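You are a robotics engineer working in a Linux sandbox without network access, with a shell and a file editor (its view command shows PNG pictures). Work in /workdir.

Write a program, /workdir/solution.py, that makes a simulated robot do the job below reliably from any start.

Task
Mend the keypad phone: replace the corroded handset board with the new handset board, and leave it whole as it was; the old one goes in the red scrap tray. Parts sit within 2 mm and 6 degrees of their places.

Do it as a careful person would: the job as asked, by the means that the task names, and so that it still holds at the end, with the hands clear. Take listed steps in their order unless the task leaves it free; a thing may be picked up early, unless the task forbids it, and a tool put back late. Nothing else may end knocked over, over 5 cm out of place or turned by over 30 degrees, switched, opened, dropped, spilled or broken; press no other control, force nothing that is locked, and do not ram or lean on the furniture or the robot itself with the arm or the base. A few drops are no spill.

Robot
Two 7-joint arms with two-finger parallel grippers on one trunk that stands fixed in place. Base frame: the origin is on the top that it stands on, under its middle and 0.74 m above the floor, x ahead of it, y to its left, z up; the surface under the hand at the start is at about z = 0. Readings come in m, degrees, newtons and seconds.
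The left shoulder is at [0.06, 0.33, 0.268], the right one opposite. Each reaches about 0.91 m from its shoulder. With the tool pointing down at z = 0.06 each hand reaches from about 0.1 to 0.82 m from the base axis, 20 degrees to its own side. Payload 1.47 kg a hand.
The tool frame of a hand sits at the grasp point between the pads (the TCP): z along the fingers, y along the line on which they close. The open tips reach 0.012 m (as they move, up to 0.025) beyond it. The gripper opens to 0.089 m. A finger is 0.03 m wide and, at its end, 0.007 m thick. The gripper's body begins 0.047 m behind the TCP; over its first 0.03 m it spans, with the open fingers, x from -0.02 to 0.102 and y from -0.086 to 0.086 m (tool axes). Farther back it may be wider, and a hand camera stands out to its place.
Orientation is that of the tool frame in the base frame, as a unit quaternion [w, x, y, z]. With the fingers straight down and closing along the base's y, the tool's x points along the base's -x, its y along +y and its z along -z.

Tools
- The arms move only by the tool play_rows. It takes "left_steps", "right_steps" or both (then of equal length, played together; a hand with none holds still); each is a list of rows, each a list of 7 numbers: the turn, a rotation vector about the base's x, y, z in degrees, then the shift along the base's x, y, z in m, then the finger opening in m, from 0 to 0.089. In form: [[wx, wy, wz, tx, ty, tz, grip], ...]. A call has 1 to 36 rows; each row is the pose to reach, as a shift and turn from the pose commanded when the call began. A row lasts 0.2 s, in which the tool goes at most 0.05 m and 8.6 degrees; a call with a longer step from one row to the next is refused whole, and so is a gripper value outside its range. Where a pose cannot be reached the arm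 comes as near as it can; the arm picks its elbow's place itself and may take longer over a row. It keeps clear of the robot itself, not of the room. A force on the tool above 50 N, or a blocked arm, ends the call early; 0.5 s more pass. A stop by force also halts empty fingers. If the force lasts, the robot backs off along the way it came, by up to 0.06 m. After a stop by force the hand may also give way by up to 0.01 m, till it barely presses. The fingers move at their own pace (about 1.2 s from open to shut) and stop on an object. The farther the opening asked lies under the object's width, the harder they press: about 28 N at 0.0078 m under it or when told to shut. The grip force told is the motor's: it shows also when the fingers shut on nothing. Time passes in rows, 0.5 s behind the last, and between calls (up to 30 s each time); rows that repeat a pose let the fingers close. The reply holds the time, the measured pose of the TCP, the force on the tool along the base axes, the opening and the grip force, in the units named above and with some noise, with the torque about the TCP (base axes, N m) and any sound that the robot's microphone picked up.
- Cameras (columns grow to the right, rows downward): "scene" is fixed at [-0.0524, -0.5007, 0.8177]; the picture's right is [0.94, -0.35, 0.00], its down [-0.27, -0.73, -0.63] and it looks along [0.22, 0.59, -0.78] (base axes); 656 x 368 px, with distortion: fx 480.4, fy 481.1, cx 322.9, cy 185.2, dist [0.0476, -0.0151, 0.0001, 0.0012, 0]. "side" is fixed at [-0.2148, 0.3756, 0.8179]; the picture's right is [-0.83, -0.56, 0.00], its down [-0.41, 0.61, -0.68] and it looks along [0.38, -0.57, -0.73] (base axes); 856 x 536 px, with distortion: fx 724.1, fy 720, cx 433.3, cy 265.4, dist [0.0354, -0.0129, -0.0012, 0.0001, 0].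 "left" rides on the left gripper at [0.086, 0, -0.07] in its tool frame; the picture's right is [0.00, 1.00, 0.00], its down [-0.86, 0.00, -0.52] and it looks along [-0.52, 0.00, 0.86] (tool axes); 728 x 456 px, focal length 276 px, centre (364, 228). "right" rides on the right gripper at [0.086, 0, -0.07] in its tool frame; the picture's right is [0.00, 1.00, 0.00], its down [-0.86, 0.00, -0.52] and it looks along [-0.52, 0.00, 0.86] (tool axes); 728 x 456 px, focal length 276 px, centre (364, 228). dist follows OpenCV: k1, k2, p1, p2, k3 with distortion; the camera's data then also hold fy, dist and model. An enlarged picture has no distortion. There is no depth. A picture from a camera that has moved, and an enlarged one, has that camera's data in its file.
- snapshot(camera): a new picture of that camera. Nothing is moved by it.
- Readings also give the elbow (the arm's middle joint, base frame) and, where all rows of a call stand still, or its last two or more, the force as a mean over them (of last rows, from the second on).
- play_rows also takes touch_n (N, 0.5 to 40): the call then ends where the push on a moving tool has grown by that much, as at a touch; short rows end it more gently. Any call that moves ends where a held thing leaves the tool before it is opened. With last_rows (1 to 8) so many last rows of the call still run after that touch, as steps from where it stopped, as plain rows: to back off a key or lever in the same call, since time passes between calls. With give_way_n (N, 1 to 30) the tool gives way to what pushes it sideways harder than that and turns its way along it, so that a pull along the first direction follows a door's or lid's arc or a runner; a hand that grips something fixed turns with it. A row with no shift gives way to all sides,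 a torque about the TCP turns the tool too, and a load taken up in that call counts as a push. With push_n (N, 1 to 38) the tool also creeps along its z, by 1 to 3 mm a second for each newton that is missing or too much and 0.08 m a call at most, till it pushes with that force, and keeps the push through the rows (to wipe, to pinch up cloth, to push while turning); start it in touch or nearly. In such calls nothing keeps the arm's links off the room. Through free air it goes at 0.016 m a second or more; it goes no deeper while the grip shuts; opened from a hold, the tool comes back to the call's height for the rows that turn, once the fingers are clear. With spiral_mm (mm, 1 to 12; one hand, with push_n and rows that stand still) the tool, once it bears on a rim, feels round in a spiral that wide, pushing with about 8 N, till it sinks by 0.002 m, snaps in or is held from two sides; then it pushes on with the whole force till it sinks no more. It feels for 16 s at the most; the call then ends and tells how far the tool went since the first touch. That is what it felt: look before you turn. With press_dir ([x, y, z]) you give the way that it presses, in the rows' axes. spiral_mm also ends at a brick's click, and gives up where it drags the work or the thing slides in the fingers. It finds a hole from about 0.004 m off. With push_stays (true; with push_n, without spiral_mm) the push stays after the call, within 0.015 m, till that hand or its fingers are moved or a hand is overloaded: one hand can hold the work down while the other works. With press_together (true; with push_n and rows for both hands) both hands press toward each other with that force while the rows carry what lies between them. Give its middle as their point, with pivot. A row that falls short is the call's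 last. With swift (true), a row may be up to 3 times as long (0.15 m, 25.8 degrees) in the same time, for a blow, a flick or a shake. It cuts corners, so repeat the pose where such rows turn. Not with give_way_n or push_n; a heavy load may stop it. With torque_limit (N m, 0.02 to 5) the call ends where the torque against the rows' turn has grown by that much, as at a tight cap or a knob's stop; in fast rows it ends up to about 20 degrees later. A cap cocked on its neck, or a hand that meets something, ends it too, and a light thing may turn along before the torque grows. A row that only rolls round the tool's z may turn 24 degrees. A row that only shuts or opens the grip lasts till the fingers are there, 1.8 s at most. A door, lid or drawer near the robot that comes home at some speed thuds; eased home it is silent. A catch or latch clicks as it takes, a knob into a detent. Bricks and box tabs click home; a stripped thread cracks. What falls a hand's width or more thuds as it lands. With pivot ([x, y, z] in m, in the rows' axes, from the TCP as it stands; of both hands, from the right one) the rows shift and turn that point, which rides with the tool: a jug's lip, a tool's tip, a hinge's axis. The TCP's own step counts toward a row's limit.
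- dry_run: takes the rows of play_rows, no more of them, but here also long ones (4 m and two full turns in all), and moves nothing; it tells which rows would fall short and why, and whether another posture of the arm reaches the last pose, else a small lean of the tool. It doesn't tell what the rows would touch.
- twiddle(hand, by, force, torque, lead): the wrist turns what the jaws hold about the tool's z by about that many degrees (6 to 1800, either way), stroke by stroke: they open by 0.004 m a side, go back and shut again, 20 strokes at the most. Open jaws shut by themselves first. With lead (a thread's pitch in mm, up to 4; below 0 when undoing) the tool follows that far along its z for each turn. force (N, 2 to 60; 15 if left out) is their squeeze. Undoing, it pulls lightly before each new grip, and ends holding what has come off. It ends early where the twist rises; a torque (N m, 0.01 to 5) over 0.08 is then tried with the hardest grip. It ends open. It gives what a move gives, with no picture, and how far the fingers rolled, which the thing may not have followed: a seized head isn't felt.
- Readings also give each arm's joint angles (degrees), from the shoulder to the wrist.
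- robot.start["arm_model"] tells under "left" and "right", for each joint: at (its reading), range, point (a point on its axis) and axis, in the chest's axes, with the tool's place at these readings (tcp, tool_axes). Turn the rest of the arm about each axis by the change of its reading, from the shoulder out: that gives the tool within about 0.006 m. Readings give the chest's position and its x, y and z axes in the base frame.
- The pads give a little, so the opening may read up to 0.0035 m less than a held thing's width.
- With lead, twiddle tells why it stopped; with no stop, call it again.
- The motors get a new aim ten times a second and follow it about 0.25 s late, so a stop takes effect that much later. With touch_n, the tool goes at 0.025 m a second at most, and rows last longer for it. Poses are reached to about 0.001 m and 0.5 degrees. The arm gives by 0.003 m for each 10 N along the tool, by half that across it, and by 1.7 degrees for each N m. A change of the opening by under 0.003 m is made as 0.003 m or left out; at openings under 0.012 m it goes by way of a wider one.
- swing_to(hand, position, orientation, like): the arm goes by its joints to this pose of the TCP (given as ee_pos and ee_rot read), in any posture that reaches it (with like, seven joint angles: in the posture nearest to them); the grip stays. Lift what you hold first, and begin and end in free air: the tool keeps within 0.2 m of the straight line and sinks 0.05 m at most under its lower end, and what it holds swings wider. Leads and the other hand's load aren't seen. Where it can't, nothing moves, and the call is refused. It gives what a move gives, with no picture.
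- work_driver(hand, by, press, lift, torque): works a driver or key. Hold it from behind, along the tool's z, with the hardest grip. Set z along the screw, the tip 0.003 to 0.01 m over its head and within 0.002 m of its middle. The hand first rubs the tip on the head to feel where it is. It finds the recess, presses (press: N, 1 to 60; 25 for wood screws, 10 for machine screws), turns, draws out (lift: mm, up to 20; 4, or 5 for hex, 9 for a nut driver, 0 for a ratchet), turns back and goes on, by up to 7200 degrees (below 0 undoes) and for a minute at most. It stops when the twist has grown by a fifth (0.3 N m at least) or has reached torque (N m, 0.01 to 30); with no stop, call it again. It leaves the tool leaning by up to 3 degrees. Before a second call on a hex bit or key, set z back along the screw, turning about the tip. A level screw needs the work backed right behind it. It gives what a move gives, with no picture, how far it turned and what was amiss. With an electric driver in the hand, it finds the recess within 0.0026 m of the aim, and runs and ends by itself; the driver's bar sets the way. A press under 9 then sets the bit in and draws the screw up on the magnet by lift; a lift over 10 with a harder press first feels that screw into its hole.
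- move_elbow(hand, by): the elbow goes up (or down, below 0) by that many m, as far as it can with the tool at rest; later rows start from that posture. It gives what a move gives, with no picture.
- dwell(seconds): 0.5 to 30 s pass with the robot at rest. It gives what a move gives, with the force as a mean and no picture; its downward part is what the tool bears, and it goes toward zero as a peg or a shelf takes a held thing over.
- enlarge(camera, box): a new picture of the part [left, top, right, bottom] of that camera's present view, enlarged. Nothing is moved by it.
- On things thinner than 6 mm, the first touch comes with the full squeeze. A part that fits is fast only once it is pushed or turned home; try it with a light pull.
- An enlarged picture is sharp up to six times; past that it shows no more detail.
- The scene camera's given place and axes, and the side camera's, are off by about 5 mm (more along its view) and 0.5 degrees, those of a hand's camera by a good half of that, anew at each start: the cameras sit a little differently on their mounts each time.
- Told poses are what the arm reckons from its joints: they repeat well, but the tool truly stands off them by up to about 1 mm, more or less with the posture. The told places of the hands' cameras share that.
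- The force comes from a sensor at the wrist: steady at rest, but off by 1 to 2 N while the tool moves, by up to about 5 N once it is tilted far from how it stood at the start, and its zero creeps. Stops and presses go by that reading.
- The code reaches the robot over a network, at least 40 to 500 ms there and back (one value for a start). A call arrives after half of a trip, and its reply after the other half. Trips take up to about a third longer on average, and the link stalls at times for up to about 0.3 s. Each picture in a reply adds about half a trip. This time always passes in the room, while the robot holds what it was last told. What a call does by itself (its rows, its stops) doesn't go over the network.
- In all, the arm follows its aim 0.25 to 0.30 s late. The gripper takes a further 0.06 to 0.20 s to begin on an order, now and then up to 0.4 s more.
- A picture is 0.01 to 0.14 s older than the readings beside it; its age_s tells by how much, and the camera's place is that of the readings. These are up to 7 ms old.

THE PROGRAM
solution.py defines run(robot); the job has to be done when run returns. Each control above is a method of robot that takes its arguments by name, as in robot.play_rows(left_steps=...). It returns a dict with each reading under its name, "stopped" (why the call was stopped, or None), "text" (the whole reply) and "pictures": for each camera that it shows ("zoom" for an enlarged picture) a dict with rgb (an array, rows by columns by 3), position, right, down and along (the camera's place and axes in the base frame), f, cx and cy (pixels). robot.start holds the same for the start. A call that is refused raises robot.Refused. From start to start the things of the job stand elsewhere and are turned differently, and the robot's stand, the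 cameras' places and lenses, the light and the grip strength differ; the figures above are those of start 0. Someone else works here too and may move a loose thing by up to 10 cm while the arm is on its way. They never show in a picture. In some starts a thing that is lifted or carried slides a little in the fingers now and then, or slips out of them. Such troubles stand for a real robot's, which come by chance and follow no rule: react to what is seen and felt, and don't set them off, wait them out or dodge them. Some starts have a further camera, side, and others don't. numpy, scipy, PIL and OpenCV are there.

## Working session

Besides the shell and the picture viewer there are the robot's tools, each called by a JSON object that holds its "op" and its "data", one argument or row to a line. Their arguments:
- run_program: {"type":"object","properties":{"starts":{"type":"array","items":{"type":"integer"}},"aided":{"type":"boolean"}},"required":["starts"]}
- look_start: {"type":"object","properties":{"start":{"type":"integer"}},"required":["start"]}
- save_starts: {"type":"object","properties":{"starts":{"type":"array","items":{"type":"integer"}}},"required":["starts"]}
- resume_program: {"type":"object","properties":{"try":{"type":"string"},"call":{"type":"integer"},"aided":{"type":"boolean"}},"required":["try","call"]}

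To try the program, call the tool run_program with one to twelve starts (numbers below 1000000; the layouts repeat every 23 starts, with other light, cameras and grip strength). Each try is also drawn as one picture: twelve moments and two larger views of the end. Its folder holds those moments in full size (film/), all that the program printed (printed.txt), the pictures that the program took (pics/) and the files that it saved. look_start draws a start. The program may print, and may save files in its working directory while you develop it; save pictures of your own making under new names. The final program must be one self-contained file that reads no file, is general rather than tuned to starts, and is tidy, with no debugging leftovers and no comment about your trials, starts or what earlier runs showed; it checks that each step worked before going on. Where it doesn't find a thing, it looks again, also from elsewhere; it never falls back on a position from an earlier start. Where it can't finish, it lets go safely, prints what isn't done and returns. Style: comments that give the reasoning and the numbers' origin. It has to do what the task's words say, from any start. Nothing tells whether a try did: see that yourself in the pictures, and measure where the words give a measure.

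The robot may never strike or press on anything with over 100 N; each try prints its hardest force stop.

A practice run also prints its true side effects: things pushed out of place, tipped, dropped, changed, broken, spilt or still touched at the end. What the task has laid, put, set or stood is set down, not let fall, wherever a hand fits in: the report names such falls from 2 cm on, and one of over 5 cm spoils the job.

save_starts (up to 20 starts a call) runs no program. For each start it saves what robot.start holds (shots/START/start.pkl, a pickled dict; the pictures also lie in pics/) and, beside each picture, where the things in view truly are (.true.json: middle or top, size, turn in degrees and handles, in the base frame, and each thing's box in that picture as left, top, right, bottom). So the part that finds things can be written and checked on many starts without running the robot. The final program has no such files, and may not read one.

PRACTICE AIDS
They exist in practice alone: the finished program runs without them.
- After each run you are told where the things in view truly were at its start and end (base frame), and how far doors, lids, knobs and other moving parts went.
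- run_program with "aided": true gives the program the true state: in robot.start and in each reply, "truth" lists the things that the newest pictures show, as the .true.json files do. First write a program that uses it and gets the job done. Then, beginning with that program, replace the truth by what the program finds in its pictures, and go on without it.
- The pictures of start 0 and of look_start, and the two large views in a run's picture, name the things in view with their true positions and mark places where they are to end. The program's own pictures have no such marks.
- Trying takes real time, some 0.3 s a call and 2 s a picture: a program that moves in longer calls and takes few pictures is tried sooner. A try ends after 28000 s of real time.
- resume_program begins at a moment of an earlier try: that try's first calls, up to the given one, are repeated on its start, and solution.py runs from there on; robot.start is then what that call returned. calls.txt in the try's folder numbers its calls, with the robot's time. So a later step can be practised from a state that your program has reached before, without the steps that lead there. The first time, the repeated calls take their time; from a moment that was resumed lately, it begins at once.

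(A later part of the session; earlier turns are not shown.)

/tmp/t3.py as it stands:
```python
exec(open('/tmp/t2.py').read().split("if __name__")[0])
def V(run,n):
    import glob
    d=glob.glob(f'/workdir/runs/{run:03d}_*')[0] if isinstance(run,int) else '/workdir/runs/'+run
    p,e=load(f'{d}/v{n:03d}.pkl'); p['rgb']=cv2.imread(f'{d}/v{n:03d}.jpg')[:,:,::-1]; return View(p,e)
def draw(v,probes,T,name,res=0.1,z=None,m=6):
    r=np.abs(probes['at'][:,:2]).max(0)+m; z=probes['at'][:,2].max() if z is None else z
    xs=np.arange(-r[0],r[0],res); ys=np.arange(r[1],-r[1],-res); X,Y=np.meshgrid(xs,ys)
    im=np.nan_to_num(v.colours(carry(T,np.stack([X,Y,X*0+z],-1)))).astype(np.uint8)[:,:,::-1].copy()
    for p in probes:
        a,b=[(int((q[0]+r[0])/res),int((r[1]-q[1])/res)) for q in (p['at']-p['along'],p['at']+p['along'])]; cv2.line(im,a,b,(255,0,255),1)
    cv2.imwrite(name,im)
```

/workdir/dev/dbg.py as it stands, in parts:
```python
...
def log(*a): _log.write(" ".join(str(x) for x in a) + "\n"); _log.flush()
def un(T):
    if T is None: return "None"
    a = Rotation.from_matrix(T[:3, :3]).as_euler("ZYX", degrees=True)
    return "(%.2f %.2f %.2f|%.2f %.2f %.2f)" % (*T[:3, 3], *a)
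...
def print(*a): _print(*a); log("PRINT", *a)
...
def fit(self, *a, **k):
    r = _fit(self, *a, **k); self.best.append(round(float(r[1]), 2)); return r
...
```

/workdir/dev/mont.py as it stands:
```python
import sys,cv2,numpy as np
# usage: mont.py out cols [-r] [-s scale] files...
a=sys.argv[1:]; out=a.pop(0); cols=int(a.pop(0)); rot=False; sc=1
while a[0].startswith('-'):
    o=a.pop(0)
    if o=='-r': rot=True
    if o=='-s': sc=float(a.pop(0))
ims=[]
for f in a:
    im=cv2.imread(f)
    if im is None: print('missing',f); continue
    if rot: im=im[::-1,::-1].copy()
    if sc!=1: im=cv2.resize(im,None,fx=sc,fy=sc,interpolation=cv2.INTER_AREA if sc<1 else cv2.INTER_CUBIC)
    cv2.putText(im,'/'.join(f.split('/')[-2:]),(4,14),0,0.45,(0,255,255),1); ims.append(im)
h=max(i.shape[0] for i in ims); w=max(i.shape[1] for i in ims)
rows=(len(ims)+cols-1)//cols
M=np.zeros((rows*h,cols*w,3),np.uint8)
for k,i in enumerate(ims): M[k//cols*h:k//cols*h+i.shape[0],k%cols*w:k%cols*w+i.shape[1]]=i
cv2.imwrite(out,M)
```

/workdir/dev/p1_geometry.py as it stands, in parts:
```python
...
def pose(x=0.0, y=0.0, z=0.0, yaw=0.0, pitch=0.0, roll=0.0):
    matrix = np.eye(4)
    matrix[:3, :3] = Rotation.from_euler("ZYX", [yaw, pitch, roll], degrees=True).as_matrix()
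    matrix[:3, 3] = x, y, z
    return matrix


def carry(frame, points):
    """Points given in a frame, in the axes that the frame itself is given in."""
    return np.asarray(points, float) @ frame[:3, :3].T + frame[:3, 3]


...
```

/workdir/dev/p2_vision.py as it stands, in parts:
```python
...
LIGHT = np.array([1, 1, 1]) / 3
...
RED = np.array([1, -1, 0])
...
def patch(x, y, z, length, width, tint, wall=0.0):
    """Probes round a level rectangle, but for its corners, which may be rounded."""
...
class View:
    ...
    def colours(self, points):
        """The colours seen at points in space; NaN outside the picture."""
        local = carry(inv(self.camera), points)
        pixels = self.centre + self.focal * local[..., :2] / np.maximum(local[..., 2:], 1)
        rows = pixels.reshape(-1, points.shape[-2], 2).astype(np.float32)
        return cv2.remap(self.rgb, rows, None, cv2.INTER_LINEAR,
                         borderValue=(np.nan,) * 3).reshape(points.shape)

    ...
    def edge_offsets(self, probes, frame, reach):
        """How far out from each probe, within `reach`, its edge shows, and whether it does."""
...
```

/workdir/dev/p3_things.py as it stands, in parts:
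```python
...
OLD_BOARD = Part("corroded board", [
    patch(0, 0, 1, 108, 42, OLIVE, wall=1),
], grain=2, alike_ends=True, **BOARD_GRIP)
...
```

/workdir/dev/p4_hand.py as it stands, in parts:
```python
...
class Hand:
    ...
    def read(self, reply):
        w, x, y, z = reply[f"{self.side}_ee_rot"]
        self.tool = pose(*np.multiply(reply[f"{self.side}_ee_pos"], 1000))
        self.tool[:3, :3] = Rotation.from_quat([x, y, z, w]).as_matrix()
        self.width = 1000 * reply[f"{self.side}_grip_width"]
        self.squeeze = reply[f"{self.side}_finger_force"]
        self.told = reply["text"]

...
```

View /tmp/rest.png

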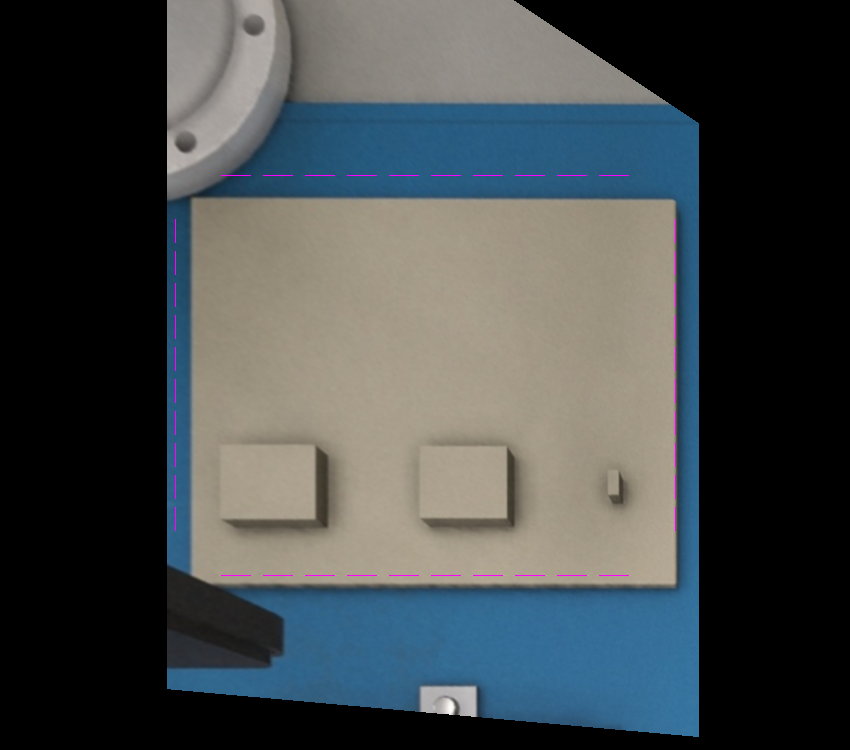

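```bash
cd /workdir; grep -n "corroded board" runs/019_start3/log.txt | cut -c1-170; grep -n "look.*corroded board" runs/019_start[12]/log.txt | cut -c1-170; python3 dev/mont.py /tmp/m.png 2 runs/019_start4/v100.jpg runs/019_start4/v107.jpg runs/019_start4/v120.jpg runs/019_start4/v126.jpg; python3 -c "
import cv2;print(cv2.imread('/tmp/m.png').shape)"
```

```text
165: > find corroded board (190.34 -0.36 25.85|-0.03 -0.23 0.25) 
167:    look v110 corroded board (189.86 0.33 26.09|0.06 -0.14 -0.22) q [0.86, 0.86, 0.72, 0.86]
168: > pick corroded board (189.86 0.33 26.09|0.06 -0.14 -0.22) 
176:    look v116 corroded board (189.71 0.28 25.99|0.04 -0.12 -0.05) q [0.83, 0.83]
181:    look v120 corroded board (190.02 0.43 41.86|0.08 -0.06 -0.12) q [0.78, 0.72, 0.36, 0.44]
185:    look v122 corroded board None q [0.64, 0.64, 0.47, 0.47]
186:PRINT Trying again: the corroded board does not show in the fingers.
193: > find corroded board (258.53 -142.03 9.77|-62.96 0.05 -0.17) 
195:    look v128 corroded board (258.96 -142.50 6.17|-63.00 -0.09 0.25) q [0.78, 0.78, 0.61]
runs/019_start1/log.txt:165:    look v107 corroded board (189.76 -0.01 26.10|-0.01 -0.20 0.01) q [0.92, 0.92, 0.0, 0.25]
runs/019_start1/log.txt:176:    look v115 corroded board (189.59 -0.29 26.10|-0.00 -0.28 -0.06) q [0.78, 0.78]
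runs/019_start1/log.txt:181:    look v119 corroded board (189.87 -0.26 42.96|-0.02 -0.13 0.00) q [0.83, 0.83, 0.25, 0.31]
runs/019_start1/log.txt:185:    look v121 corroded board (269.06 -161.54 42.36|-109.42 -0.01 0.15) q [0.81, 0.81, 0.47, 0.47]
runs/019_start1/log.txt:194:    look v127 corroded board (267.56 -161.02 6.16|-109.31 -0.11 0.48) q [0.78, 0.78, 0.58, 0.61]
runs/019_start2/log.txt:170:    look v113 corroded board (190.21 -0.01 26.28|-0.03 -0.42 -0.13) q [0.92, 0.92, 0.92, 0.17]
runs/019_start2/log.txt:178:    look v118 corroded board (190.10 0.26 26.35|-0.07 -0.47 0.02) q [0.83, 0.83]
runs/019_start2/log.txt:183:    look v122 corroded board (190.09 0.22 43.11|-0.17 -0.40 -0.03) q [0.75, 0.75, 0.25, 0.28]
runs/019_start2/log.txt:187:    look v124 corroded board (273.66 -202.95 42.37|-111.09 -0.15 -0.60) q [0.78, 0.78, 0.5, 0.42]
runs/019_start2/log.txt:196:    look v130 corroded board (275.28 -203.14 6.39|-111.69 -0.32 -0.28) q [0.72, 0.72, 0.58, 0.58]
(912, 1456, 3)
```

View /tmp/m.png

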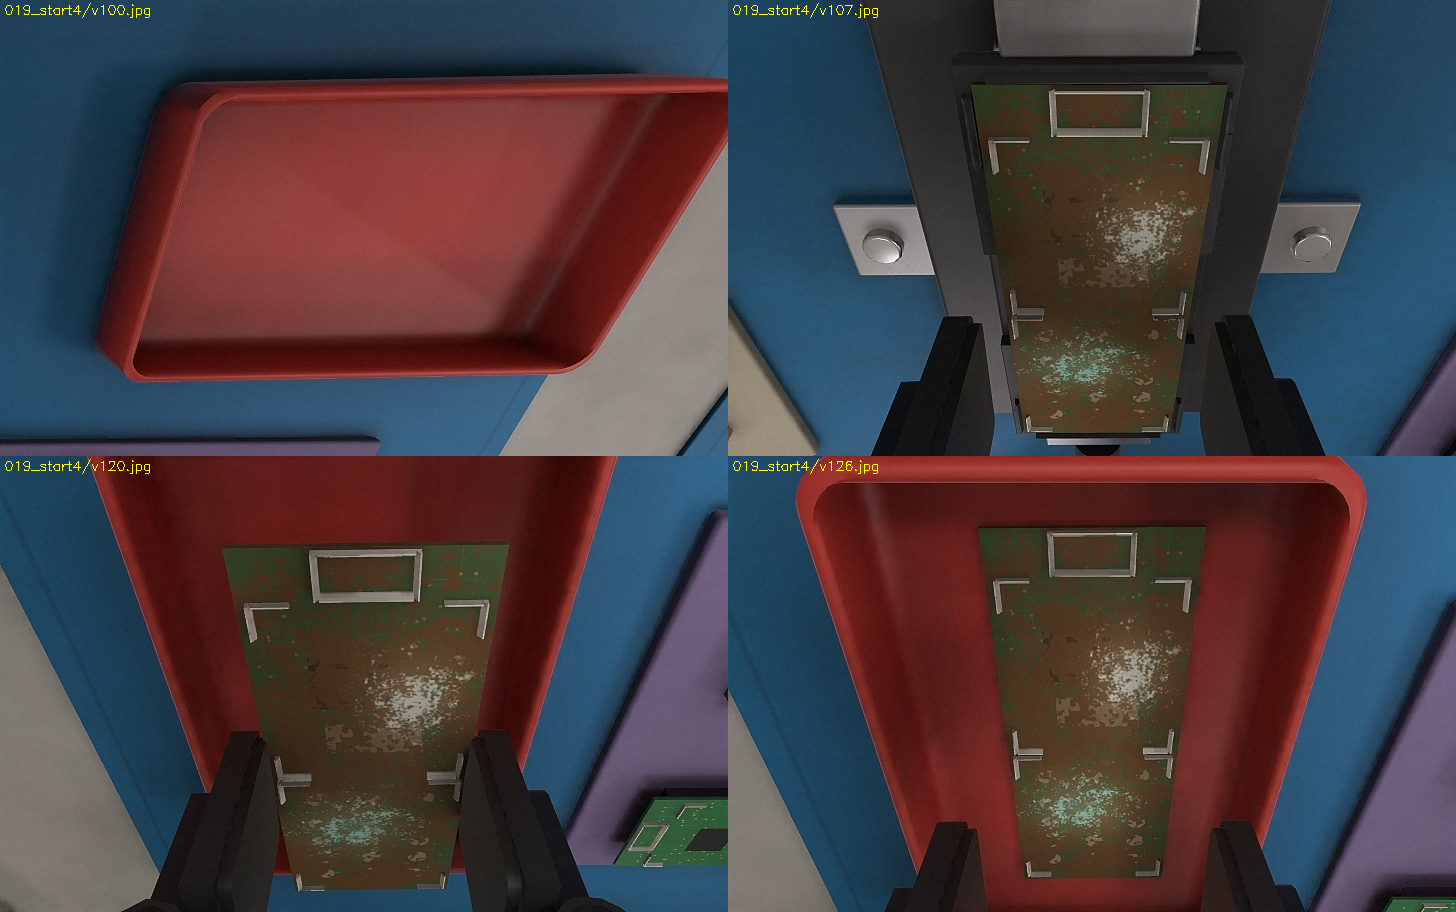

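```bash
cd /workdir; cat /tmp/t2.py | head -30; cat > /tmp/a1.py <<'E'
exec(open('/tmp/t3.py').read())
v=V('019_start4',107)
T=pose(189.58,-0.20,26.44,-0.33,-0.25,0.04)
draw(v,OLD_BOARD.probes,T,'/tmp/b1.png',res=0.1,z=2.5,m=6)
v=V('019_start4',105)
T=pose(114.23,-145.26,14.30,0.02,-0.17,0.11)
draw(v,OLD_BOARD.probes,T,'/tmp/b2.png',res=0.1,z=2.5,m=6)
ims=[cv2.imread(f'/tmp/b{i}.png') for i in (1,2)]
for im in ims:
    for x in range(-55,56,5):
        cv2.line(im,(int((x+60)*10),0),(int((x+60)*10),12),(0,255,255),1); cv2.putText(im,str(x),(int((x+60)*10)-10,26),0,0.4,(0,255,255),1)
    for y in range(-25,26,5):
        cv2.line(im,(0,int((27-y)*10)),(12,int((27-y)*10)),(0,255,255),1); cv2.putText(im,str(y),(14,int((27-y)*10)+4),0,0.4,(0,255,255),1)
cv2.imwrite('/tmp/b.png',np.vstack(ims))
E
python3 /tmp/a1.py
```

```text
import sys,pickle,time,warnings; warnings.simplefilter('ignore')
exec(''.join(open(f'/workdir/dev/{n}.py').read() for n in('p1_geometry','p2_vision','p3_things')))
np.set_printoptions(precision=2,suppress=True,linewidth=220)
def load(f): return pickle.load(open(f,'rb'))
def un(T): return np.r_[T[:3,3],Rotation.from_matrix(T[:3,:3]).as_euler('ZYX',degrees=True)]
MOUNT=pose(86.2,0,-70.3)@pose(pitch=-31.13)@pose(yaw=90)
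def fix(s): return pose(*load(f'/workdir/dev/calj{s}.pkl'))
if __name__=='__main__':
  for s in range(4):
    p=load(f'/workdir/runs/008_start{s}/f50.pkl'); v=View(p,np.eye(4)); tool=v.told@inv(MOUNT)
    w=50
    P=finger_edges(w)
    out=[]
    for d in [(0,0,0),(4,0,0),(-4,0,0),(0,4,0),(0,-4,0),(0,0,5),(0,0,-5),(4,4,5),(-4,-4,-5)]:
        T,q=v.fit(P,tool@pose(*d),3.4,0.3,0.3); out.append((round(q,2),un(inv(tool)@T)[:3].round(1).tolist()))
    print(s,w,out)
    T,q=v.fit(P,tool,3.4,0.3,0.3)
    E=inv(v.told)@tool@inv(T)@v.told
    print('  ',un(E),un(fix(s)), 'diff at part',carry(inv(fix(s)),carry(inv(MOUNT),[0,0,25]))-carry(inv(E),carry(inv(MOUNT),[0,0,25])))
  for s in range(4):
    p=load(f'/workdir/runs/008_start{s}/v00.pkl'); v=View(p,fix(s))
    for th,g in((COVER,3),(REST,4),(TRAY,4),(NEW_BOARD,2.2),(KEYPAD,1.4)):
      for z in (5,25):
        t=time.time(); c=v.candidates(th.probes,pose(180,0,z),220,180,g,4); r=sorted([v.fit(th.probes,a,g)[::-1] for a in c],key=lambda a:-a[0])
        print(s,th.name,z,round(time.time()-t,1),[(round(q,2),un(T).round().astype(int).tolist()) for q,T in r[:3]])
```

View /tmp/b.png

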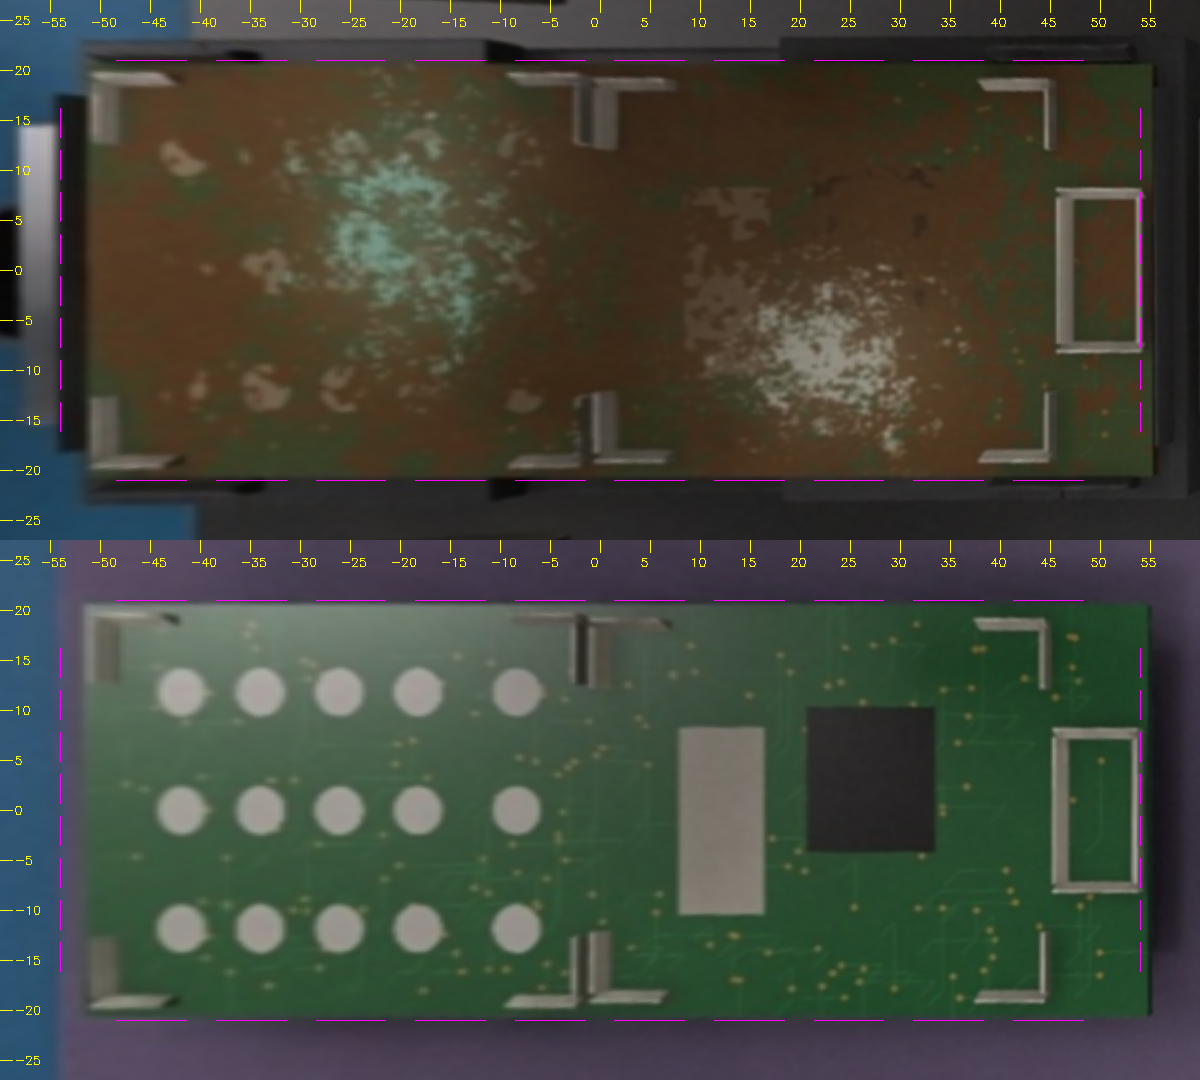

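```bash
cd /workdir; for s in 2 3; do echo == $s; awk '/> seat \(19.*/{n++} n>=5' runs/019_start$s/log.txt | tail -32 | cut -c1-210; done
```

```text
== 2
== 3
```

```bash
cd /workdir; for s in 2 3; do echo == $s; tail -42 runs/019_start$s/log.txt | cut -c1-200| head -36; done; sed -n 196,275p runs/019_start3/log.txt | grep -v settle | cut -c1-170
```

```text
== 2
      #260 t465 r (150.80 236.80 32.20|0.00 0.00 0.11) F [-1.0, 0.5, 0.2] w58.0 0.0 
    look v261 front cover (150.88 236.83 6.47|-0.15 -0.20 -0.16) q [0.87, 0.87]
    misfit 0.05 0.21
      #262 t468 r (150.80 236.70 32.10|0.00 0.00 0.11) F [-1.1, 0.2, 0.6] w48.0 26.7 
      #263 t470 r (150.70 236.50 38.30|0.00 0.00 0.11) F [-0.8, 0.4, 0.4] w48.0 26.7 
      #264 t472 r (150.80 237.10 65.60|0.00 0.00 0.11) F [-1.1, 0.5, 0.2] w48.0 26.5 
    look v265 front cover (150.25 236.75 40.00|-0.00 -0.15 0.15) q [0.8, 0.8, 0.8, 0.16]
    grip (0.06 0.03 25.49|0.05 0.18 -0.01)
 > seat (189.92 -0.10 25.72|-0.10 -0.25 0.33) 
      #266 t477 r (190.70 0.10 66.30|0.00 0.00 0.11) F [-1.2, 0.4, 0.2] w48.0 26.4 
    look v267 front cover (190.43 0.09 40.93|-0.10 -0.27 0.13) q [0.83, 0.83]
    grip (0.03 0.01 25.26|0.14 0.30 0.02)
      #268 t479 r (189.80 0.00 61.90|0.00 0.00 0.11) F [-1.0, 0.7, 0.5] w48.0 26.3 
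   > settle (189.84 -0.24 61.98|0.05 0.05 -179.65) 
    look v269 front cover (189.91 -0.25 36.63|-0.08 -0.24 0.10) q [0.83, 0.83, 0.09, 0.07]
    grip (-0.06 0.00 25.17|0.14 0.27 0.04)
    misfit 0.14 0.02
   > lower 13 
      #270 t484 r (190.50 0.00 52.30|0.00 0.00 0.11) F [-1.1, 0.4, 0.8] w48.0 26.2 stopped in row 19 (right hand): the force on the tool changed by as much as was asked; the
    misfit 0.80 1.53
      #271 t486 r (190.50 0.00 52.30|0.00 0.00 0.11) F [-1.1, 0.6, 0.0] w58.0 0.1 
      #272 t488 r (190.30 -0.40 65.50|0.00 0.00 0.11) F [-1.3, 0.3, 0.2] w58.0 0.1 
 > find front cover (190.68 0.03 27.13|-0.14 -0.27 0.08) 
      #273 t489 r (190.00 1.10 66.60|0.00 0.00 0.11) F [-1.1, 0.5, 0.1] w58.0 0.1 
    look v274 front cover (189.79 0.06 27.07|-0.08 -0.24 -0.03) q [0.87, 0.87]
    misfit 0.26 1.52
 > press (200.76 0.05 34.12|-0.08 -0.24 -0.03) 32 24 
      #275 t492 r (201.20 -0.40 62.70|-0.46 -0.34 -0.23) F [-1.1, 0.2, 0.2] w32.1 0.0 
   > lower 7 
      #276 t494 r (201.30 -0.10 58.80|-0.46 -0.34 -0.23) F [-1.3, 0.6, 0.8] w32.1 0.0 stopped in row 9 (right hand): the force on the tool changed by as much as was asked; the 
   > lower 12.00 24 
      #277 t499 r (201.90 1.60 56.60|-0.46 -0.34 -0.11) F [-0.4, -2.2, 4.6] w41.2 2.3 stopped in row 22 (right hand): the force on the tool changed by as much as was asked; the heard: snap
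      #278 t501 r (202.00 1.70 65.60|-0.46 -0.11 0.00) F [-1.1, 0.3, 0.2] w31.6 0.0 
 > find front cover (189.79 0.06 27.07|-0.08 -0.24 -0.03) 
      #279 t504 r (190.00 0.10 66.10|0.11 -0.11 -0.00) F [-1.1, 0.8, 0.2] w57.5 0.2 
    look v280 front cover (189.85 -0.05 25.77|-0.08 -0.26 0.22) q [0.86, 0.86]
== 3
      #244 t400 r (150.20 235.70 31.50|-0.11 0.23 0.34) F [0.6, -0.5, 0.6] w48.0 19.7 
      #245 t402 r (149.50 236.30 37.80|-0.11 0.23 0.34) F [0.4, 0.1, -0.1] w48.0 19.3 
      #246 t404 r (149.90 236.20 66.00|-0.11 0.23 0.34) F [0.2, -0.4, 0.1] w48.0 20.1 
    look v247 front cover (149.87 236.42 41.09|-0.07 -0.23 0.13) q [0.8, 0.8, 0.5, 0.15]
    grip (0.21 -0.06 24.71|0.02 0.39 0.23)
 > seat (190.34 -0.36 25.85|-0.03 -0.23 0.25) 
      #248 t409 r (189.70 -0.70 66.50|-0.11 0.23 0.34) F [0.3, -0.3, 0.0] w48.0 19.5 
    look v249 front cover (189.71 -1.01 41.55|-0.10 -0.20 -0.05) q [0.83, 0.83, 0.1, 0.04]
    grip (0.19 -0.13 24.63|0.04 0.40 0.38)
      #250 t410 r (191.10 -0.60 61.20|0.00 0.00 0.57) F [0.3, -0.4, 0.3] w48.0 19.1 
   > settle (190.43 -0.60 61.47|0.01 0.17 -179.36) 
      #251 t412 r (190.20 -1.10 62.20|0.00 0.00 0.69) F [0.2, -0.3, 0.1] w48.0 19.0 
      #252 t413 r (191.00 0.00 61.30|0.23 -0.00 0.57) F [0.1, -0.3, 0.0] w48.0 19.5 
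      #253 t415 r (190.50 -0.30 61.50|0.12 0.46 0.80) F [0.4, -0.2, 0.2] w48.0 19.9 
    look v254 front cover (190.21 -0.06 36.45|0.06 -0.00 0.54) q [0.83, 0.83, 0.07, 0.07]
    grip (0.15 -0.09 24.63|0.04 0.40 0.28)
    misfit 0.38 -0.08
   > lower 13 
      #255 t419 r (190.60 -0.60 51.90|0.12 0.46 0.69) F [0.4, -0.1, 0.6] w48.0 19.6 stopped in row 19 (right hand): the force on the tool changed by as much as was asked; the
    misfit 0.19 1.75
      #256 t421 r (190.60 -0.60 51.90|0.12 0.46 0.69) F [0.2, -0.1, 0.0] w58.0 0.0 
      #257 t423 r (190.50 -0.80 66.00|0.12 0.34 0.80) F [0.3, -0.1, 0.2] w58.0 0.1 
 > find front cover (190.42 -0.34 27.27|0.07 0.05 0.41) 
      #258 t424 r (190.30 -0.60 65.80|0.11 -0.11 -0.23) F [0.5, -0.1, 0.0] w58.0 0.1 
    look v259 front cover (190.20 -0.59 27.06|-0.01 -0.31 0.07) q [0.86, 0.86]
    misfit 0.27 1.36
 > press (201.16 -0.60 34.12|-0.01 -0.31 0.07) 32 24 
      #260 t426 r (201.20 0.40 62.50|-0.11 -0.23 -0.11) F [0.2, -0.2, 0.6] w32.0 0.1 
   > lower 7 
      #261 t429 r (201.30 0.50 58.80|-0.11 -0.23 -0.11) F [-0.1, -0.4, 0.7] w32.0 0.0 stopped in row 10 (right hand): the force on the tool changed by as much as was asked; the
   > lower 12.00 24 
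      #262 t434 r (201.50 2.20 57.40|-0.12 -0.23 0.34) F [0.2, -0.1, 3.5] w32.4 0.3 stopped in row 22 (right hand): the force on the tool changed by as much as was asked; the heard: snap
      #263 t435 r (201.60 2.20 67.00|-0.11 0.00 -0.00) F [0.1, -0.2, 0.1] w32.4 0.0 
 > find front cover (190.20 -0.59 27.06|-0.01 -0.31 0.07) 
      #264 t438 r (190.50 -1.00 65.90|-0.11 0.00 -0.00) F [0.1, -0.4, 0.4] w58.4 0.1 
    look v265 front cover (190.39 -0.30 25.83|-0.04 -0.25 0.26) q [0.87, 0.87, 0.87]
    misfit 1.49 -0.30
 > find new board (95.73 -131.43 14.16|-10.02 0.01 0.04) 
      #129 t232 l (96.40 -130.90 66.80|-10.26 11.99 0.08) F [0.4, 0.1, 0.0] w45.2 0.0 
    look v130 new board (95.55 -131.58 14.03|-10.02 0.04 0.03) q [1.0, 1.0, 0.5, 0.49]
 > pick new board (95.55 -131.58 14.03|-10.02 0.04 0.03) 
      #131 t234 l (96.70 -132.40 45.50|-9.80 11.98 0.01) F [0.6, 0.1, -0.1] w45.2 0.0 
      #132 t235 l (96.40 -131.90 45.10|-9.70 11.97 -0.09) F [0.4, 0.0, 0.1] w45.2 0.1 
      #133 t236 l (96.40 -131.50 45.30|-9.93 12.09 -0.13) F [0.5, 0.1, -0.1] w45.2 0.1 
   > lower 8.84 
      #134 t240 l (96.60 -131.60 37.10|-9.93 12.09 -0.13) F [0.2, 0.2, 0.1] w45.2 0.0 
    look v135 new board (95.55 -131.58 14.24|-10.03 0.05 0.02) q [0.97, 0.97]
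    misfit 0.01 0.26
      #136 t242 l (96.50 -131.60 36.20|-9.93 12.09 -0.13) F [0.3, 0.4, 0.4] w42.0 19.3 
      #137 t244 l (96.80 -131.90 42.70|-9.93 11.97 -0.12) F [0.4, 0.4, -0.2] w42.0 19.3 
      #138 t246 l (96.50 -131.80 66.10|-9.93 12.09 -0.13) F [0.1, 0.2, -0.2] w42.0 19.0 
    look v139 new board (95.54 -131.30 43.78|-10.02 0.06 0.28) q [0.94, 0.94, 0.49, 0.48]
    grip (1.05 0.10 21.80|0.06 11.98 -0.27)
 > seat (189.86 0.33 26.09|0.06 -0.14 -0.22) 
      #140 t250 l (190.70 0.60 66.70|-0.15 11.71 -0.36) F [0.4, 0.1, 0.1] w42.0 19.3 
    look v141 new board (189.81 0.64 44.62|-0.23 -0.28 -0.09) q [0.95, 0.95, 0.48, 0.47]
    grip (1.02 0.09 21.78|0.06 11.99 -0.24)
      #142 t251 l (190.50 0.50 54.00|0.15 12.06 -0.79) F [0.5, 0.4, 0.0] w42.0 19.6 
    look v143 new board (189.65 0.48 31.90|0.26 -0.01 -0.51) q [0.95, 0.95, 0.5, 0.41]
    grip (1.04 0.09 21.78|0.05 11.99 -0.24)
    misfit 0.43 0.02
   > lower 8 
      #144 t254 l (191.00 0.30 49.60|0.15 12.06 -0.79) F [0.1, 0.5, 0.7] w42.0 19.5 stopped in row 10 (left hand): the force on the tool changed by as much as was asked; 
    misfit 0.47 2.02
      #145 t255 l (190.80 0.20 56.00|0.25 12.06 -0.90) F [0.6, 0.4, 0.0] w42.0 19.8 
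    look v146 new board (190.12 0.32 34.13|0.29 0.01 -0.52) q [0.95, 0.95, 0.49, 0.48]
    grip (1.04 0.08 21.78|0.05 11.99 -0.23)
      #147 t257 l (190.50 -0.40 53.50|-0.15 11.82 -0.36) F [0.7, 0.3, 0.3] w42.0 18.9 
      #148 t258 l (190.50 0.40 54.20|0.07 11.82 -0.45) F [0.6, 0.6, 0.0] w42.0 19.6 
    look v149 new board (189.65 0.36 32.18|0.11 -0.25 -0.10) q [0.95, 0.95, 0.5, 0.49]
    grip (1.04 0.09 21.78|0.05 12.00 -0.23)
    misfit 0.24 0.22
   > lower 8 
      #150 t261 l (190.70 0.30 49.60|0.18 11.82 -0.44) F [1.4, 0.1, 0.1] w42.0 19.2 stopped in row 9 (left hand): the force on the tool changed by as much as was asked; t
    misfit 0.34 1.76
      #151 t262 l (190.50 0.50 56.10|0.07 11.82 -0.45) F [0.5, 0.2, -0.1] w42.0 19.6 
    look v152 new board (189.54 0.67 34.27|0.16 -0.24 -0.11) q [0.95, 0.95, 0.49, 0.47]
    grip (1.05 0.09 21.79|0.05 11.99 -0.23)
      #153 t264 l (191.20 0.10 53.60|0.18 11.82 -0.44) F [0.4, 0.4, -0.2] w42.0 19.5 
      #154 t265 l (190.70 0.40 53.80|-0.04 11.82 -0.35) F [0.6, 0.4, -0.1] w42.0 19.6 
    look v155 new board (189.60 0.63 31.93|-0.05 -0.22 -0.13) q [0.95, 0.95, 0.49, 0.48]
    grip (1.05 0.08 21.78|0.04 11.99 -0.22)
    misfit 0.50 -0.07
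   > lower 8 
      #156 t268 l (191.00 0.30 49.40|-0.04 11.82 -0.35) F [0.5, 0.0, 0.3] w42.0 19.6 stopped in row 10 (left hand): the force on the tool changed by as much as was asked;
    misfit 0.33 1.58
      #157 t270 l (190.90 0.30 54.60|-0.05 11.82 -0.47) F [0.3, 0.2, -0.2] w42.0 19.1 
    look v158 new board (190.20 0.27 32.90|-0.03 -0.23 -0.14) q [0.95, 0.95, 0.49, 0.5]
    grip (1.06 0.09 21.79|0.04 11.99 -0.23)
      #159 t271 l (190.90 0.30 54.60|-0.05 11.82 -0.47) F [0.4, 0.3, -0.2] w42.0 19.6 
    look v160 new board (190.21 0.38 32.80|-0.03 -0.23 -0.13) q [0.95, 0.95, 0.49, 0.49]
    grip (1.05 0.09 21.79|0.04 11.99 -0.23)
    misfit 0.40 0.81
   > lower 8 
      #161 t274 l (190.90 0.20 49.20|-0.05 11.82 -0.47) F [0.2, 0.2, 0.3] w42.0 19.3 stopped in row 12 (left hand): the force on the tool changed by as much as was asked;
    misfit 0.40 1.34
      #162 t276 l (190.80 0.40 54.80|-0.05 11.82 -0.47) F [0.5, 0.2, -0.2] w42.0 19.8 
    look v163 new board (190.10 0.38 32.79|-0.02 -0.23 -0.14) q [0.95, 0.95, 0.41, 0.49]
    grip (1.07 0.09 21.80|0.04 11.99 -0.23)
PRINT Trying again: the new board does not go into its seat.
 > let_go 
   > lower 34.59 
      #164 t279 l (190.80 0.30 49.30|-0.05 11.82 -0.47) F [0.3, 0.1, 0.5] w42.0 19.5 stopped in row 13 (left hand): the force on the tool changed by as much as was asked;
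      #165 t281 l (190.80 0.40 49.30|-0.10 11.95 -0.93) F [0.4, 0.3, 0.1] w48.0 0.1 
      #166 t282 l (190.60 0.50 65.90|-0.10 11.95 -0.93) F [0.6, 0.1, 0.0] w48.0 0.1 
 > find new board (189.80 0.13 27.50|-0.04 -0.17 -0.23) 
      #167 t283 l (190.40 0.30 65.80|0.15 12.06 0.36) F [0.3, 0.3, -0.3] w45.2 0.0 
    look v168 new board (189.70 0.22 26.23|0.02 0.03 -0.02) q [0.91, 0.91, 0.53, 0.47]
    misfit 0.22 0.35
      #169 t286 l (191.10 0.30 350.10|0.26 11.93 0.26) F [0.6, 0.1, -0.2] w45.2 0.0 
 > swing (330.00 520.00 350.00|90.00 0.00 180.00) 
```

```bash
cd /workdir; cat > /tmp/a2.py <<'E'
exec(open('/tmp/t3.py').read())
import re,glob
def looks(run,name):
    out=[];last=None
    for l in open(f'/workdir/runs/{run}/log.txt'):
        m=re.match(r'\s+look v(\d+) '+name+r' (\S.*?) q (.*)',l)
        if m:
            if m[2]!='None': last=[float(x) for x in re.split(r'[ |]',m[2][1:-1])]; out.append((int(m[1]),last,m[3]))
    return out
FEN=[patch(49,y,2.5,8.6,1,LIGHT,wall=1.5) for y in(-7.8,7.8)]+[patch(x,0,2.5,1,14.6,LIGHT,wall=1.5) for x in(45.2,52.8)]
FEN+=[patch(44.3,y,2.5,1,6,LIGHT,wall=1.5) for y in(-15.3,15.3)]+[patch(41,y,2.5,7,1,LIGHT,wall=1.5) for y in(-18.8,18.8)]
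FEN=np.concatenate(FEN); FEN=FEN[norm(FEN['along'],axis=1)>0.6]
print(len(FEN),len(OLD_BOARD.probes))
P=np.concatenate([OLD_BOARD.probes,FEN])
def face(v,T):
    g=np.stack(np.broadcast_arrays(np.linspace(-40,40,17)[:,None],np.linspace(-15,15,7),1),-1)
    c=v.colours(carry(T,g)); return np.nanmedian(c@RED/(c@LIGHT))
for run in ['018_start0','019_start1','019_start2','019_start3','019_start4']:
    L=looks(run,'corroded board')
    if run=='019_start4': L=L[:4]+[(126,[259.2,-219.9,6.3,-89,0,0],'')]+L[4:7]
    if run=='019_start3': L+=[(122,[258.5,-142,42,-63,0,0],'')]
    for n,p,q in L:
        try: v=V(run,n)
        except Exception as e: continue
        T=pose(*p); a,qa=v.fit(OLD_BOARD.probes,T,2); b,qb=v.fit(P,T,2)
        at,al,o,off,sh=v.edge_offsets(FEN,b,0.4)
        print(run,n,'old',un(a),round(qa,2),'new',un(b),round(qb,2),'fence shows %.2f'%sh.mean(),'face %.2f'%face(v,b))
    for n,p,q in looks(run,'new board')[:4]:
        try: v=V(run,n)
        except Exception as e: continue
        print('    new board face %.2f'%face(v,pose(*p)))
E
python3 /tmp/a2.py
```

```text
28 36
019_start1 107 old [189.64  -0.03  26.09   0.01  -0.15  -0.02] 0.69 new [189.68  -0.05  26.07  -0.01  -0.1    0.17] 0.61 fence shows 0.50 face 0.19
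019_start1 115 old [189.53  -0.28  26.11   0.02  -0.25  -0.19] 0.58 new [189.55  -0.32  26.12  -0.    -0.01   0.18] 0.58 fence shows 0.61 face 0.18
019_start1 119 old [190.01  -0.26  43.03  -0.01  -0.12  -0.03] 0.78 new [189.88  -0.26  43.01  -0.01  -0.16  -0.03] 0.66 fence shows 0.61 face 0.16
019_start1 121 old [ 269.07 -161.52   42.3  -109.4    -0.06    0.03] 0.83 new [ 269.02 -161.63   42.29 -109.41    0.02    0.1 ] 0.78 fence shows 0.82 face 0.19
019_start1 127 old [ 267.61 -160.96    6.16 -109.32   -0.03    0.04] 0.67 new [ 267.58 -161.03    6.12 -109.32   -0.04    0.04] 0.64 fence shows 0.71 face 0.21
    new board face -0.66
    new board face -0.45
    new board face -0.43
    new board face -0.30
019_start2 113 old [190.13  -0.01  26.23  -0.06  -0.37  -0.25] 0.78 new [190.2   -0.01  26.22  -0.09  -0.33  -0.36] 0.66 fence shows 0.46 face 0.25
019_start2 118 old [190.04   0.27  26.32  -0.09  -0.47   0.01] 0.75 new [190.07   0.28  26.27  -0.1   -0.4   -0.16] 0.67 fence shows 0.57 face 0.27
019_start2 122 old [190.32   0.21  43.15  -0.16  -0.36  -0.03] 0.78 new [190.7    0.21  43.18  -0.16  -0.21  -0.09] 0.7 fence shows 0.79 face 0.26
019_start2 124 old [ 273.67 -202.92   42.34 -111.05   -0.12   -0.67] 0.78 new [ 273.62 -202.99   42.31 -111.07   -0.04   -0.49] 0.8 fence shows 0.82 face 0.26
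019_start2 130 old [ 275.28 -203.06    6.32 -111.7    -0.25    0.25] 0.58 new [ 275.23 -203.29    6.28 -111.69   -0.25   -0.52] 0.67 fence shows 0.82 face 0.29
    new board face -0.63
    new board face -0.51
    new board face -0.50
    new board face -0.37
019_start3 110 old [189.76   0.34  26.     0.04  -0.17  -0.49] 0.78 new [189.93   0.34  26.02  -0.03  -0.09  -0.38] 0.66 fence shows 0.54 face 0.24
019_start3 116 old [189.52   0.28  26.06   0.02   0.26  -0.1 ] 0.56 new [189.57   0.27  26.07   0.01   0.26   0.03] 0.58 fence shows 0.61 face 0.23
019_start3 120 old [189.84   0.42  41.78   0.06  -0.05  -0.06] 0.72 new [189.85   0.42  41.79   0.05  -0.06  -0.01] 0.66 fence shows 0.61 face 0.23
019_start3 128 old [ 258.93 -142.46    6.32  -63.      0.1     0.22] 0.64 new [ 258.96 -142.5     6.27  -63.01    0.2     0.08] 0.62 fence shows 0.64 face 0.23
019_start3 122 old [ 258.86 -141.91   43.75  -62.96    0.18   -0.3 ] 0.58 new [ 258.87 -142.01   43.73  -62.97    0.23    0.15] 0.69 fence shows 0.82 face 0.22
    new board face -0.71
    new board face -0.64
    new board face -0.65
    new board face -0.52
019_start4 107 old [189.36  -0.15  26.47  -0.33   0.07  -0.62] 0.69 new [189.45  -0.21  26.46  -0.34   0.07   0.1 ] 0.61 fence shows 0.57 face 0.24
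019_start4 114 old [189.05   0.01  26.22  -0.33   0.15   0.08] 0.64 new [189.08   0.01  26.24  -0.33   0.1    0.08] 0.62 fence shows 0.61 face 0.22
019_start4 118 old [189.84  -0.71  42.64   0.15  -0.19  -0.21] 0.61 new [190.22  -0.71  42.67   0.14  -0.06  -0.21] 0.64 fence shows 0.82 face 0.23
019_start4 120 old [ 258.81 -218.82   42.66  -88.99    0.12    0.35] 0.83 new [ 258.8  -218.93   42.66  -89.      0.18    0.45] 0.83 fence shows 0.82 face 0.24
019_start4 126 old [ 259.27 -219.52    6.33  -88.97    0.01    0.91] 0.56 new [ 259.32 -219.65    6.29  -88.98    0.07    0.08] 0.61 fence shows 0.71 face 0.26
019_start4 135 old [ 112.69 -144.42   12.23    0.31    0.28    0.25] 0.83 new [ 112.8  -144.44   12.27    0.34    0.33    0.2 ] 0.69 fence shows 0.54 face -0.33
019_start4 137 old [ 113.91 -145.35   14.38    0.01   -0.19    0.19] 1.0 new [ 113.94 -145.34   14.35    0.02   -0.13    0.19] 0.83 fence shows 0.79 face -0.32
019_start4 141 old [ 114.19 -145.26   14.12    0.04   -0.19    0.06] 1.0 new [ 114.28 -145.26   14.1     0.03   -0.12    0.09] 0.83 fence shows 0.71 face -0.23
    new board face -0.65
    new board face -0.32
```

```bash
cd /workdir; cat >> /tmp/a2.py <<'E'
print()
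for run in ['019_start1','019_start2','019_start3','019_start4']:
    L=looks(run,'corroded board')
    if run=='019_start4': L=L[:4]+[(126,[259.2,-219.9,6.3,-89,0,0],'')]
    if run=='019_start3': L+=[(122,[258.5,-142,42,-63,0,0],'')]
    for n,p,q in L:
        v=V(run,n); T=pose(*p)
        s=''
        for g in(2,3,4):
            a,qa=v.fit(OLD_BOARD.probes,T@pose(1,-1,0.5),g); s+=' %s %.2f'%(un(a)[:4],qa)
        print(run,n,s)
E
python3 /tmp/a2.py | tail -21
```

```text
019_start1 107  [189.64  -0.03  26.09   0.01] 0.69 [189.64  -0.03  26.09   0.  ] 0.69 [189.65  -0.03  26.09  -0.  ] 0.69
019_start1 115  [189.53  -0.28  26.11   0.02] 0.58 [189.55  -0.27  26.11   0.02] 0.58 [189.56  -0.27  26.11   0.02] 0.58
019_start1 119  [190.01  -0.26  43.03  -0.01] 0.78 [190.    -0.26  43.02  -0.01] 0.81 [189.99  -0.26  43.01  -0.01] 0.81
019_start1 121  [ 269.07 -161.52   42.31 -109.4 ] 0.83 [ 269.07 -161.53   42.31 -109.4 ] 0.83 [ 269.06 -161.54   42.31 -109.4 ] 0.83
019_start1 127  [ 267.61 -160.96    6.16 -109.32] 0.67 [ 267.61 -160.96    6.16 -109.32] 0.67 [ 267.61 -160.96    6.17 -109.31] 0.67
019_start2 113  [190.13  -0.01  26.23  -0.06] 0.78 [190.14  -0.01  26.24  -0.06] 0.78 [190.15  -0.01  26.25  -0.05] 0.78
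019_start2 118  [190.03   0.27  26.32  -0.09] 0.75 [190.05   0.27  26.32  -0.09] 0.75 [190.06   0.27  26.33  -0.09] 0.75
019_start2 122  [190.32   0.21  43.15  -0.16] 0.78 [190.27   0.21  43.12  -0.16] 0.81 [190.27   0.21  43.11  -0.16] 0.81
019_start2 124  [ 273.67 -202.92   42.34 -111.05] 0.78 [ 273.67 -202.92   42.35 -111.05] 0.78 [ 273.67 -202.92   42.35 -111.05] 0.78
019_start2 130  [ 275.28 -203.06    6.32 -111.7 ] 0.58 [ 275.28 -203.06    6.32 -111.7 ] 0.61 [ 275.27 -203.06    6.32 -111.7 ] 0.61
019_start3 110  [189.76   0.34  26.     0.04] 0.78 [189.77   0.34  26.     0.05] 0.78 [189.77   0.34  26.01   0.05] 0.78
019_start3 116  [189.52   0.28  26.06   0.02] 0.56 [189.51   0.28  26.05   0.02] 0.56 [189.51   0.28  26.05   0.02] 0.56
019_start3 120  [189.84   0.42  41.78   0.06] 0.72 [189.85   0.42  41.78   0.06] 0.72 [189.86   0.42  41.78   0.06] 0.72
019_start3 128  [ 258.93 -142.46    6.33  -63.  ] 0.64 [ 258.93 -142.46    6.33  -63.  ] 0.64 [ 258.93 -142.46    6.33  -63.  ] 0.64
019_start3 122  [ 258.86 -141.91   43.75  -62.96] 0.58 [ 258.86 -141.91   43.75  -62.96] 0.58 [ 258.86 -141.91   43.75  -62.96] 0.58
019_start4 107  [189.36  -0.15  26.47  -0.33] 0.69 [189.36  -0.16  26.47  -0.33] 0.69 [189.36  -0.16  26.47  -0.33] 0.69
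019_start4 114  [189.05   0.01  26.22  -0.33] 0.64 [189.04   0.    26.22  -0.32] 0.64 [189.04  -0.    26.21  -0.32] 0.64
019_start4 118  [189.84  -0.71  42.64   0.15] 0.61 [189.84  -0.7   42.63   0.15] 0.64 [189.84  -0.71  42.63   0.15] 0.64
019_start4 120  [ 258.81 -218.82   42.66  -88.99] 0.83 [ 258.81 -218.82   42.67  -88.99] 0.83 [ 258.81 -218.81   42.67  -88.99] 0.83
019_start4 126  [ 259.27 -219.52    6.33  -88.97] 0.56 [ 259.27 -219.52    6.33  -88.97] 0.56 [ 259.28 -219.54    6.34  -88.97] 0.58
```

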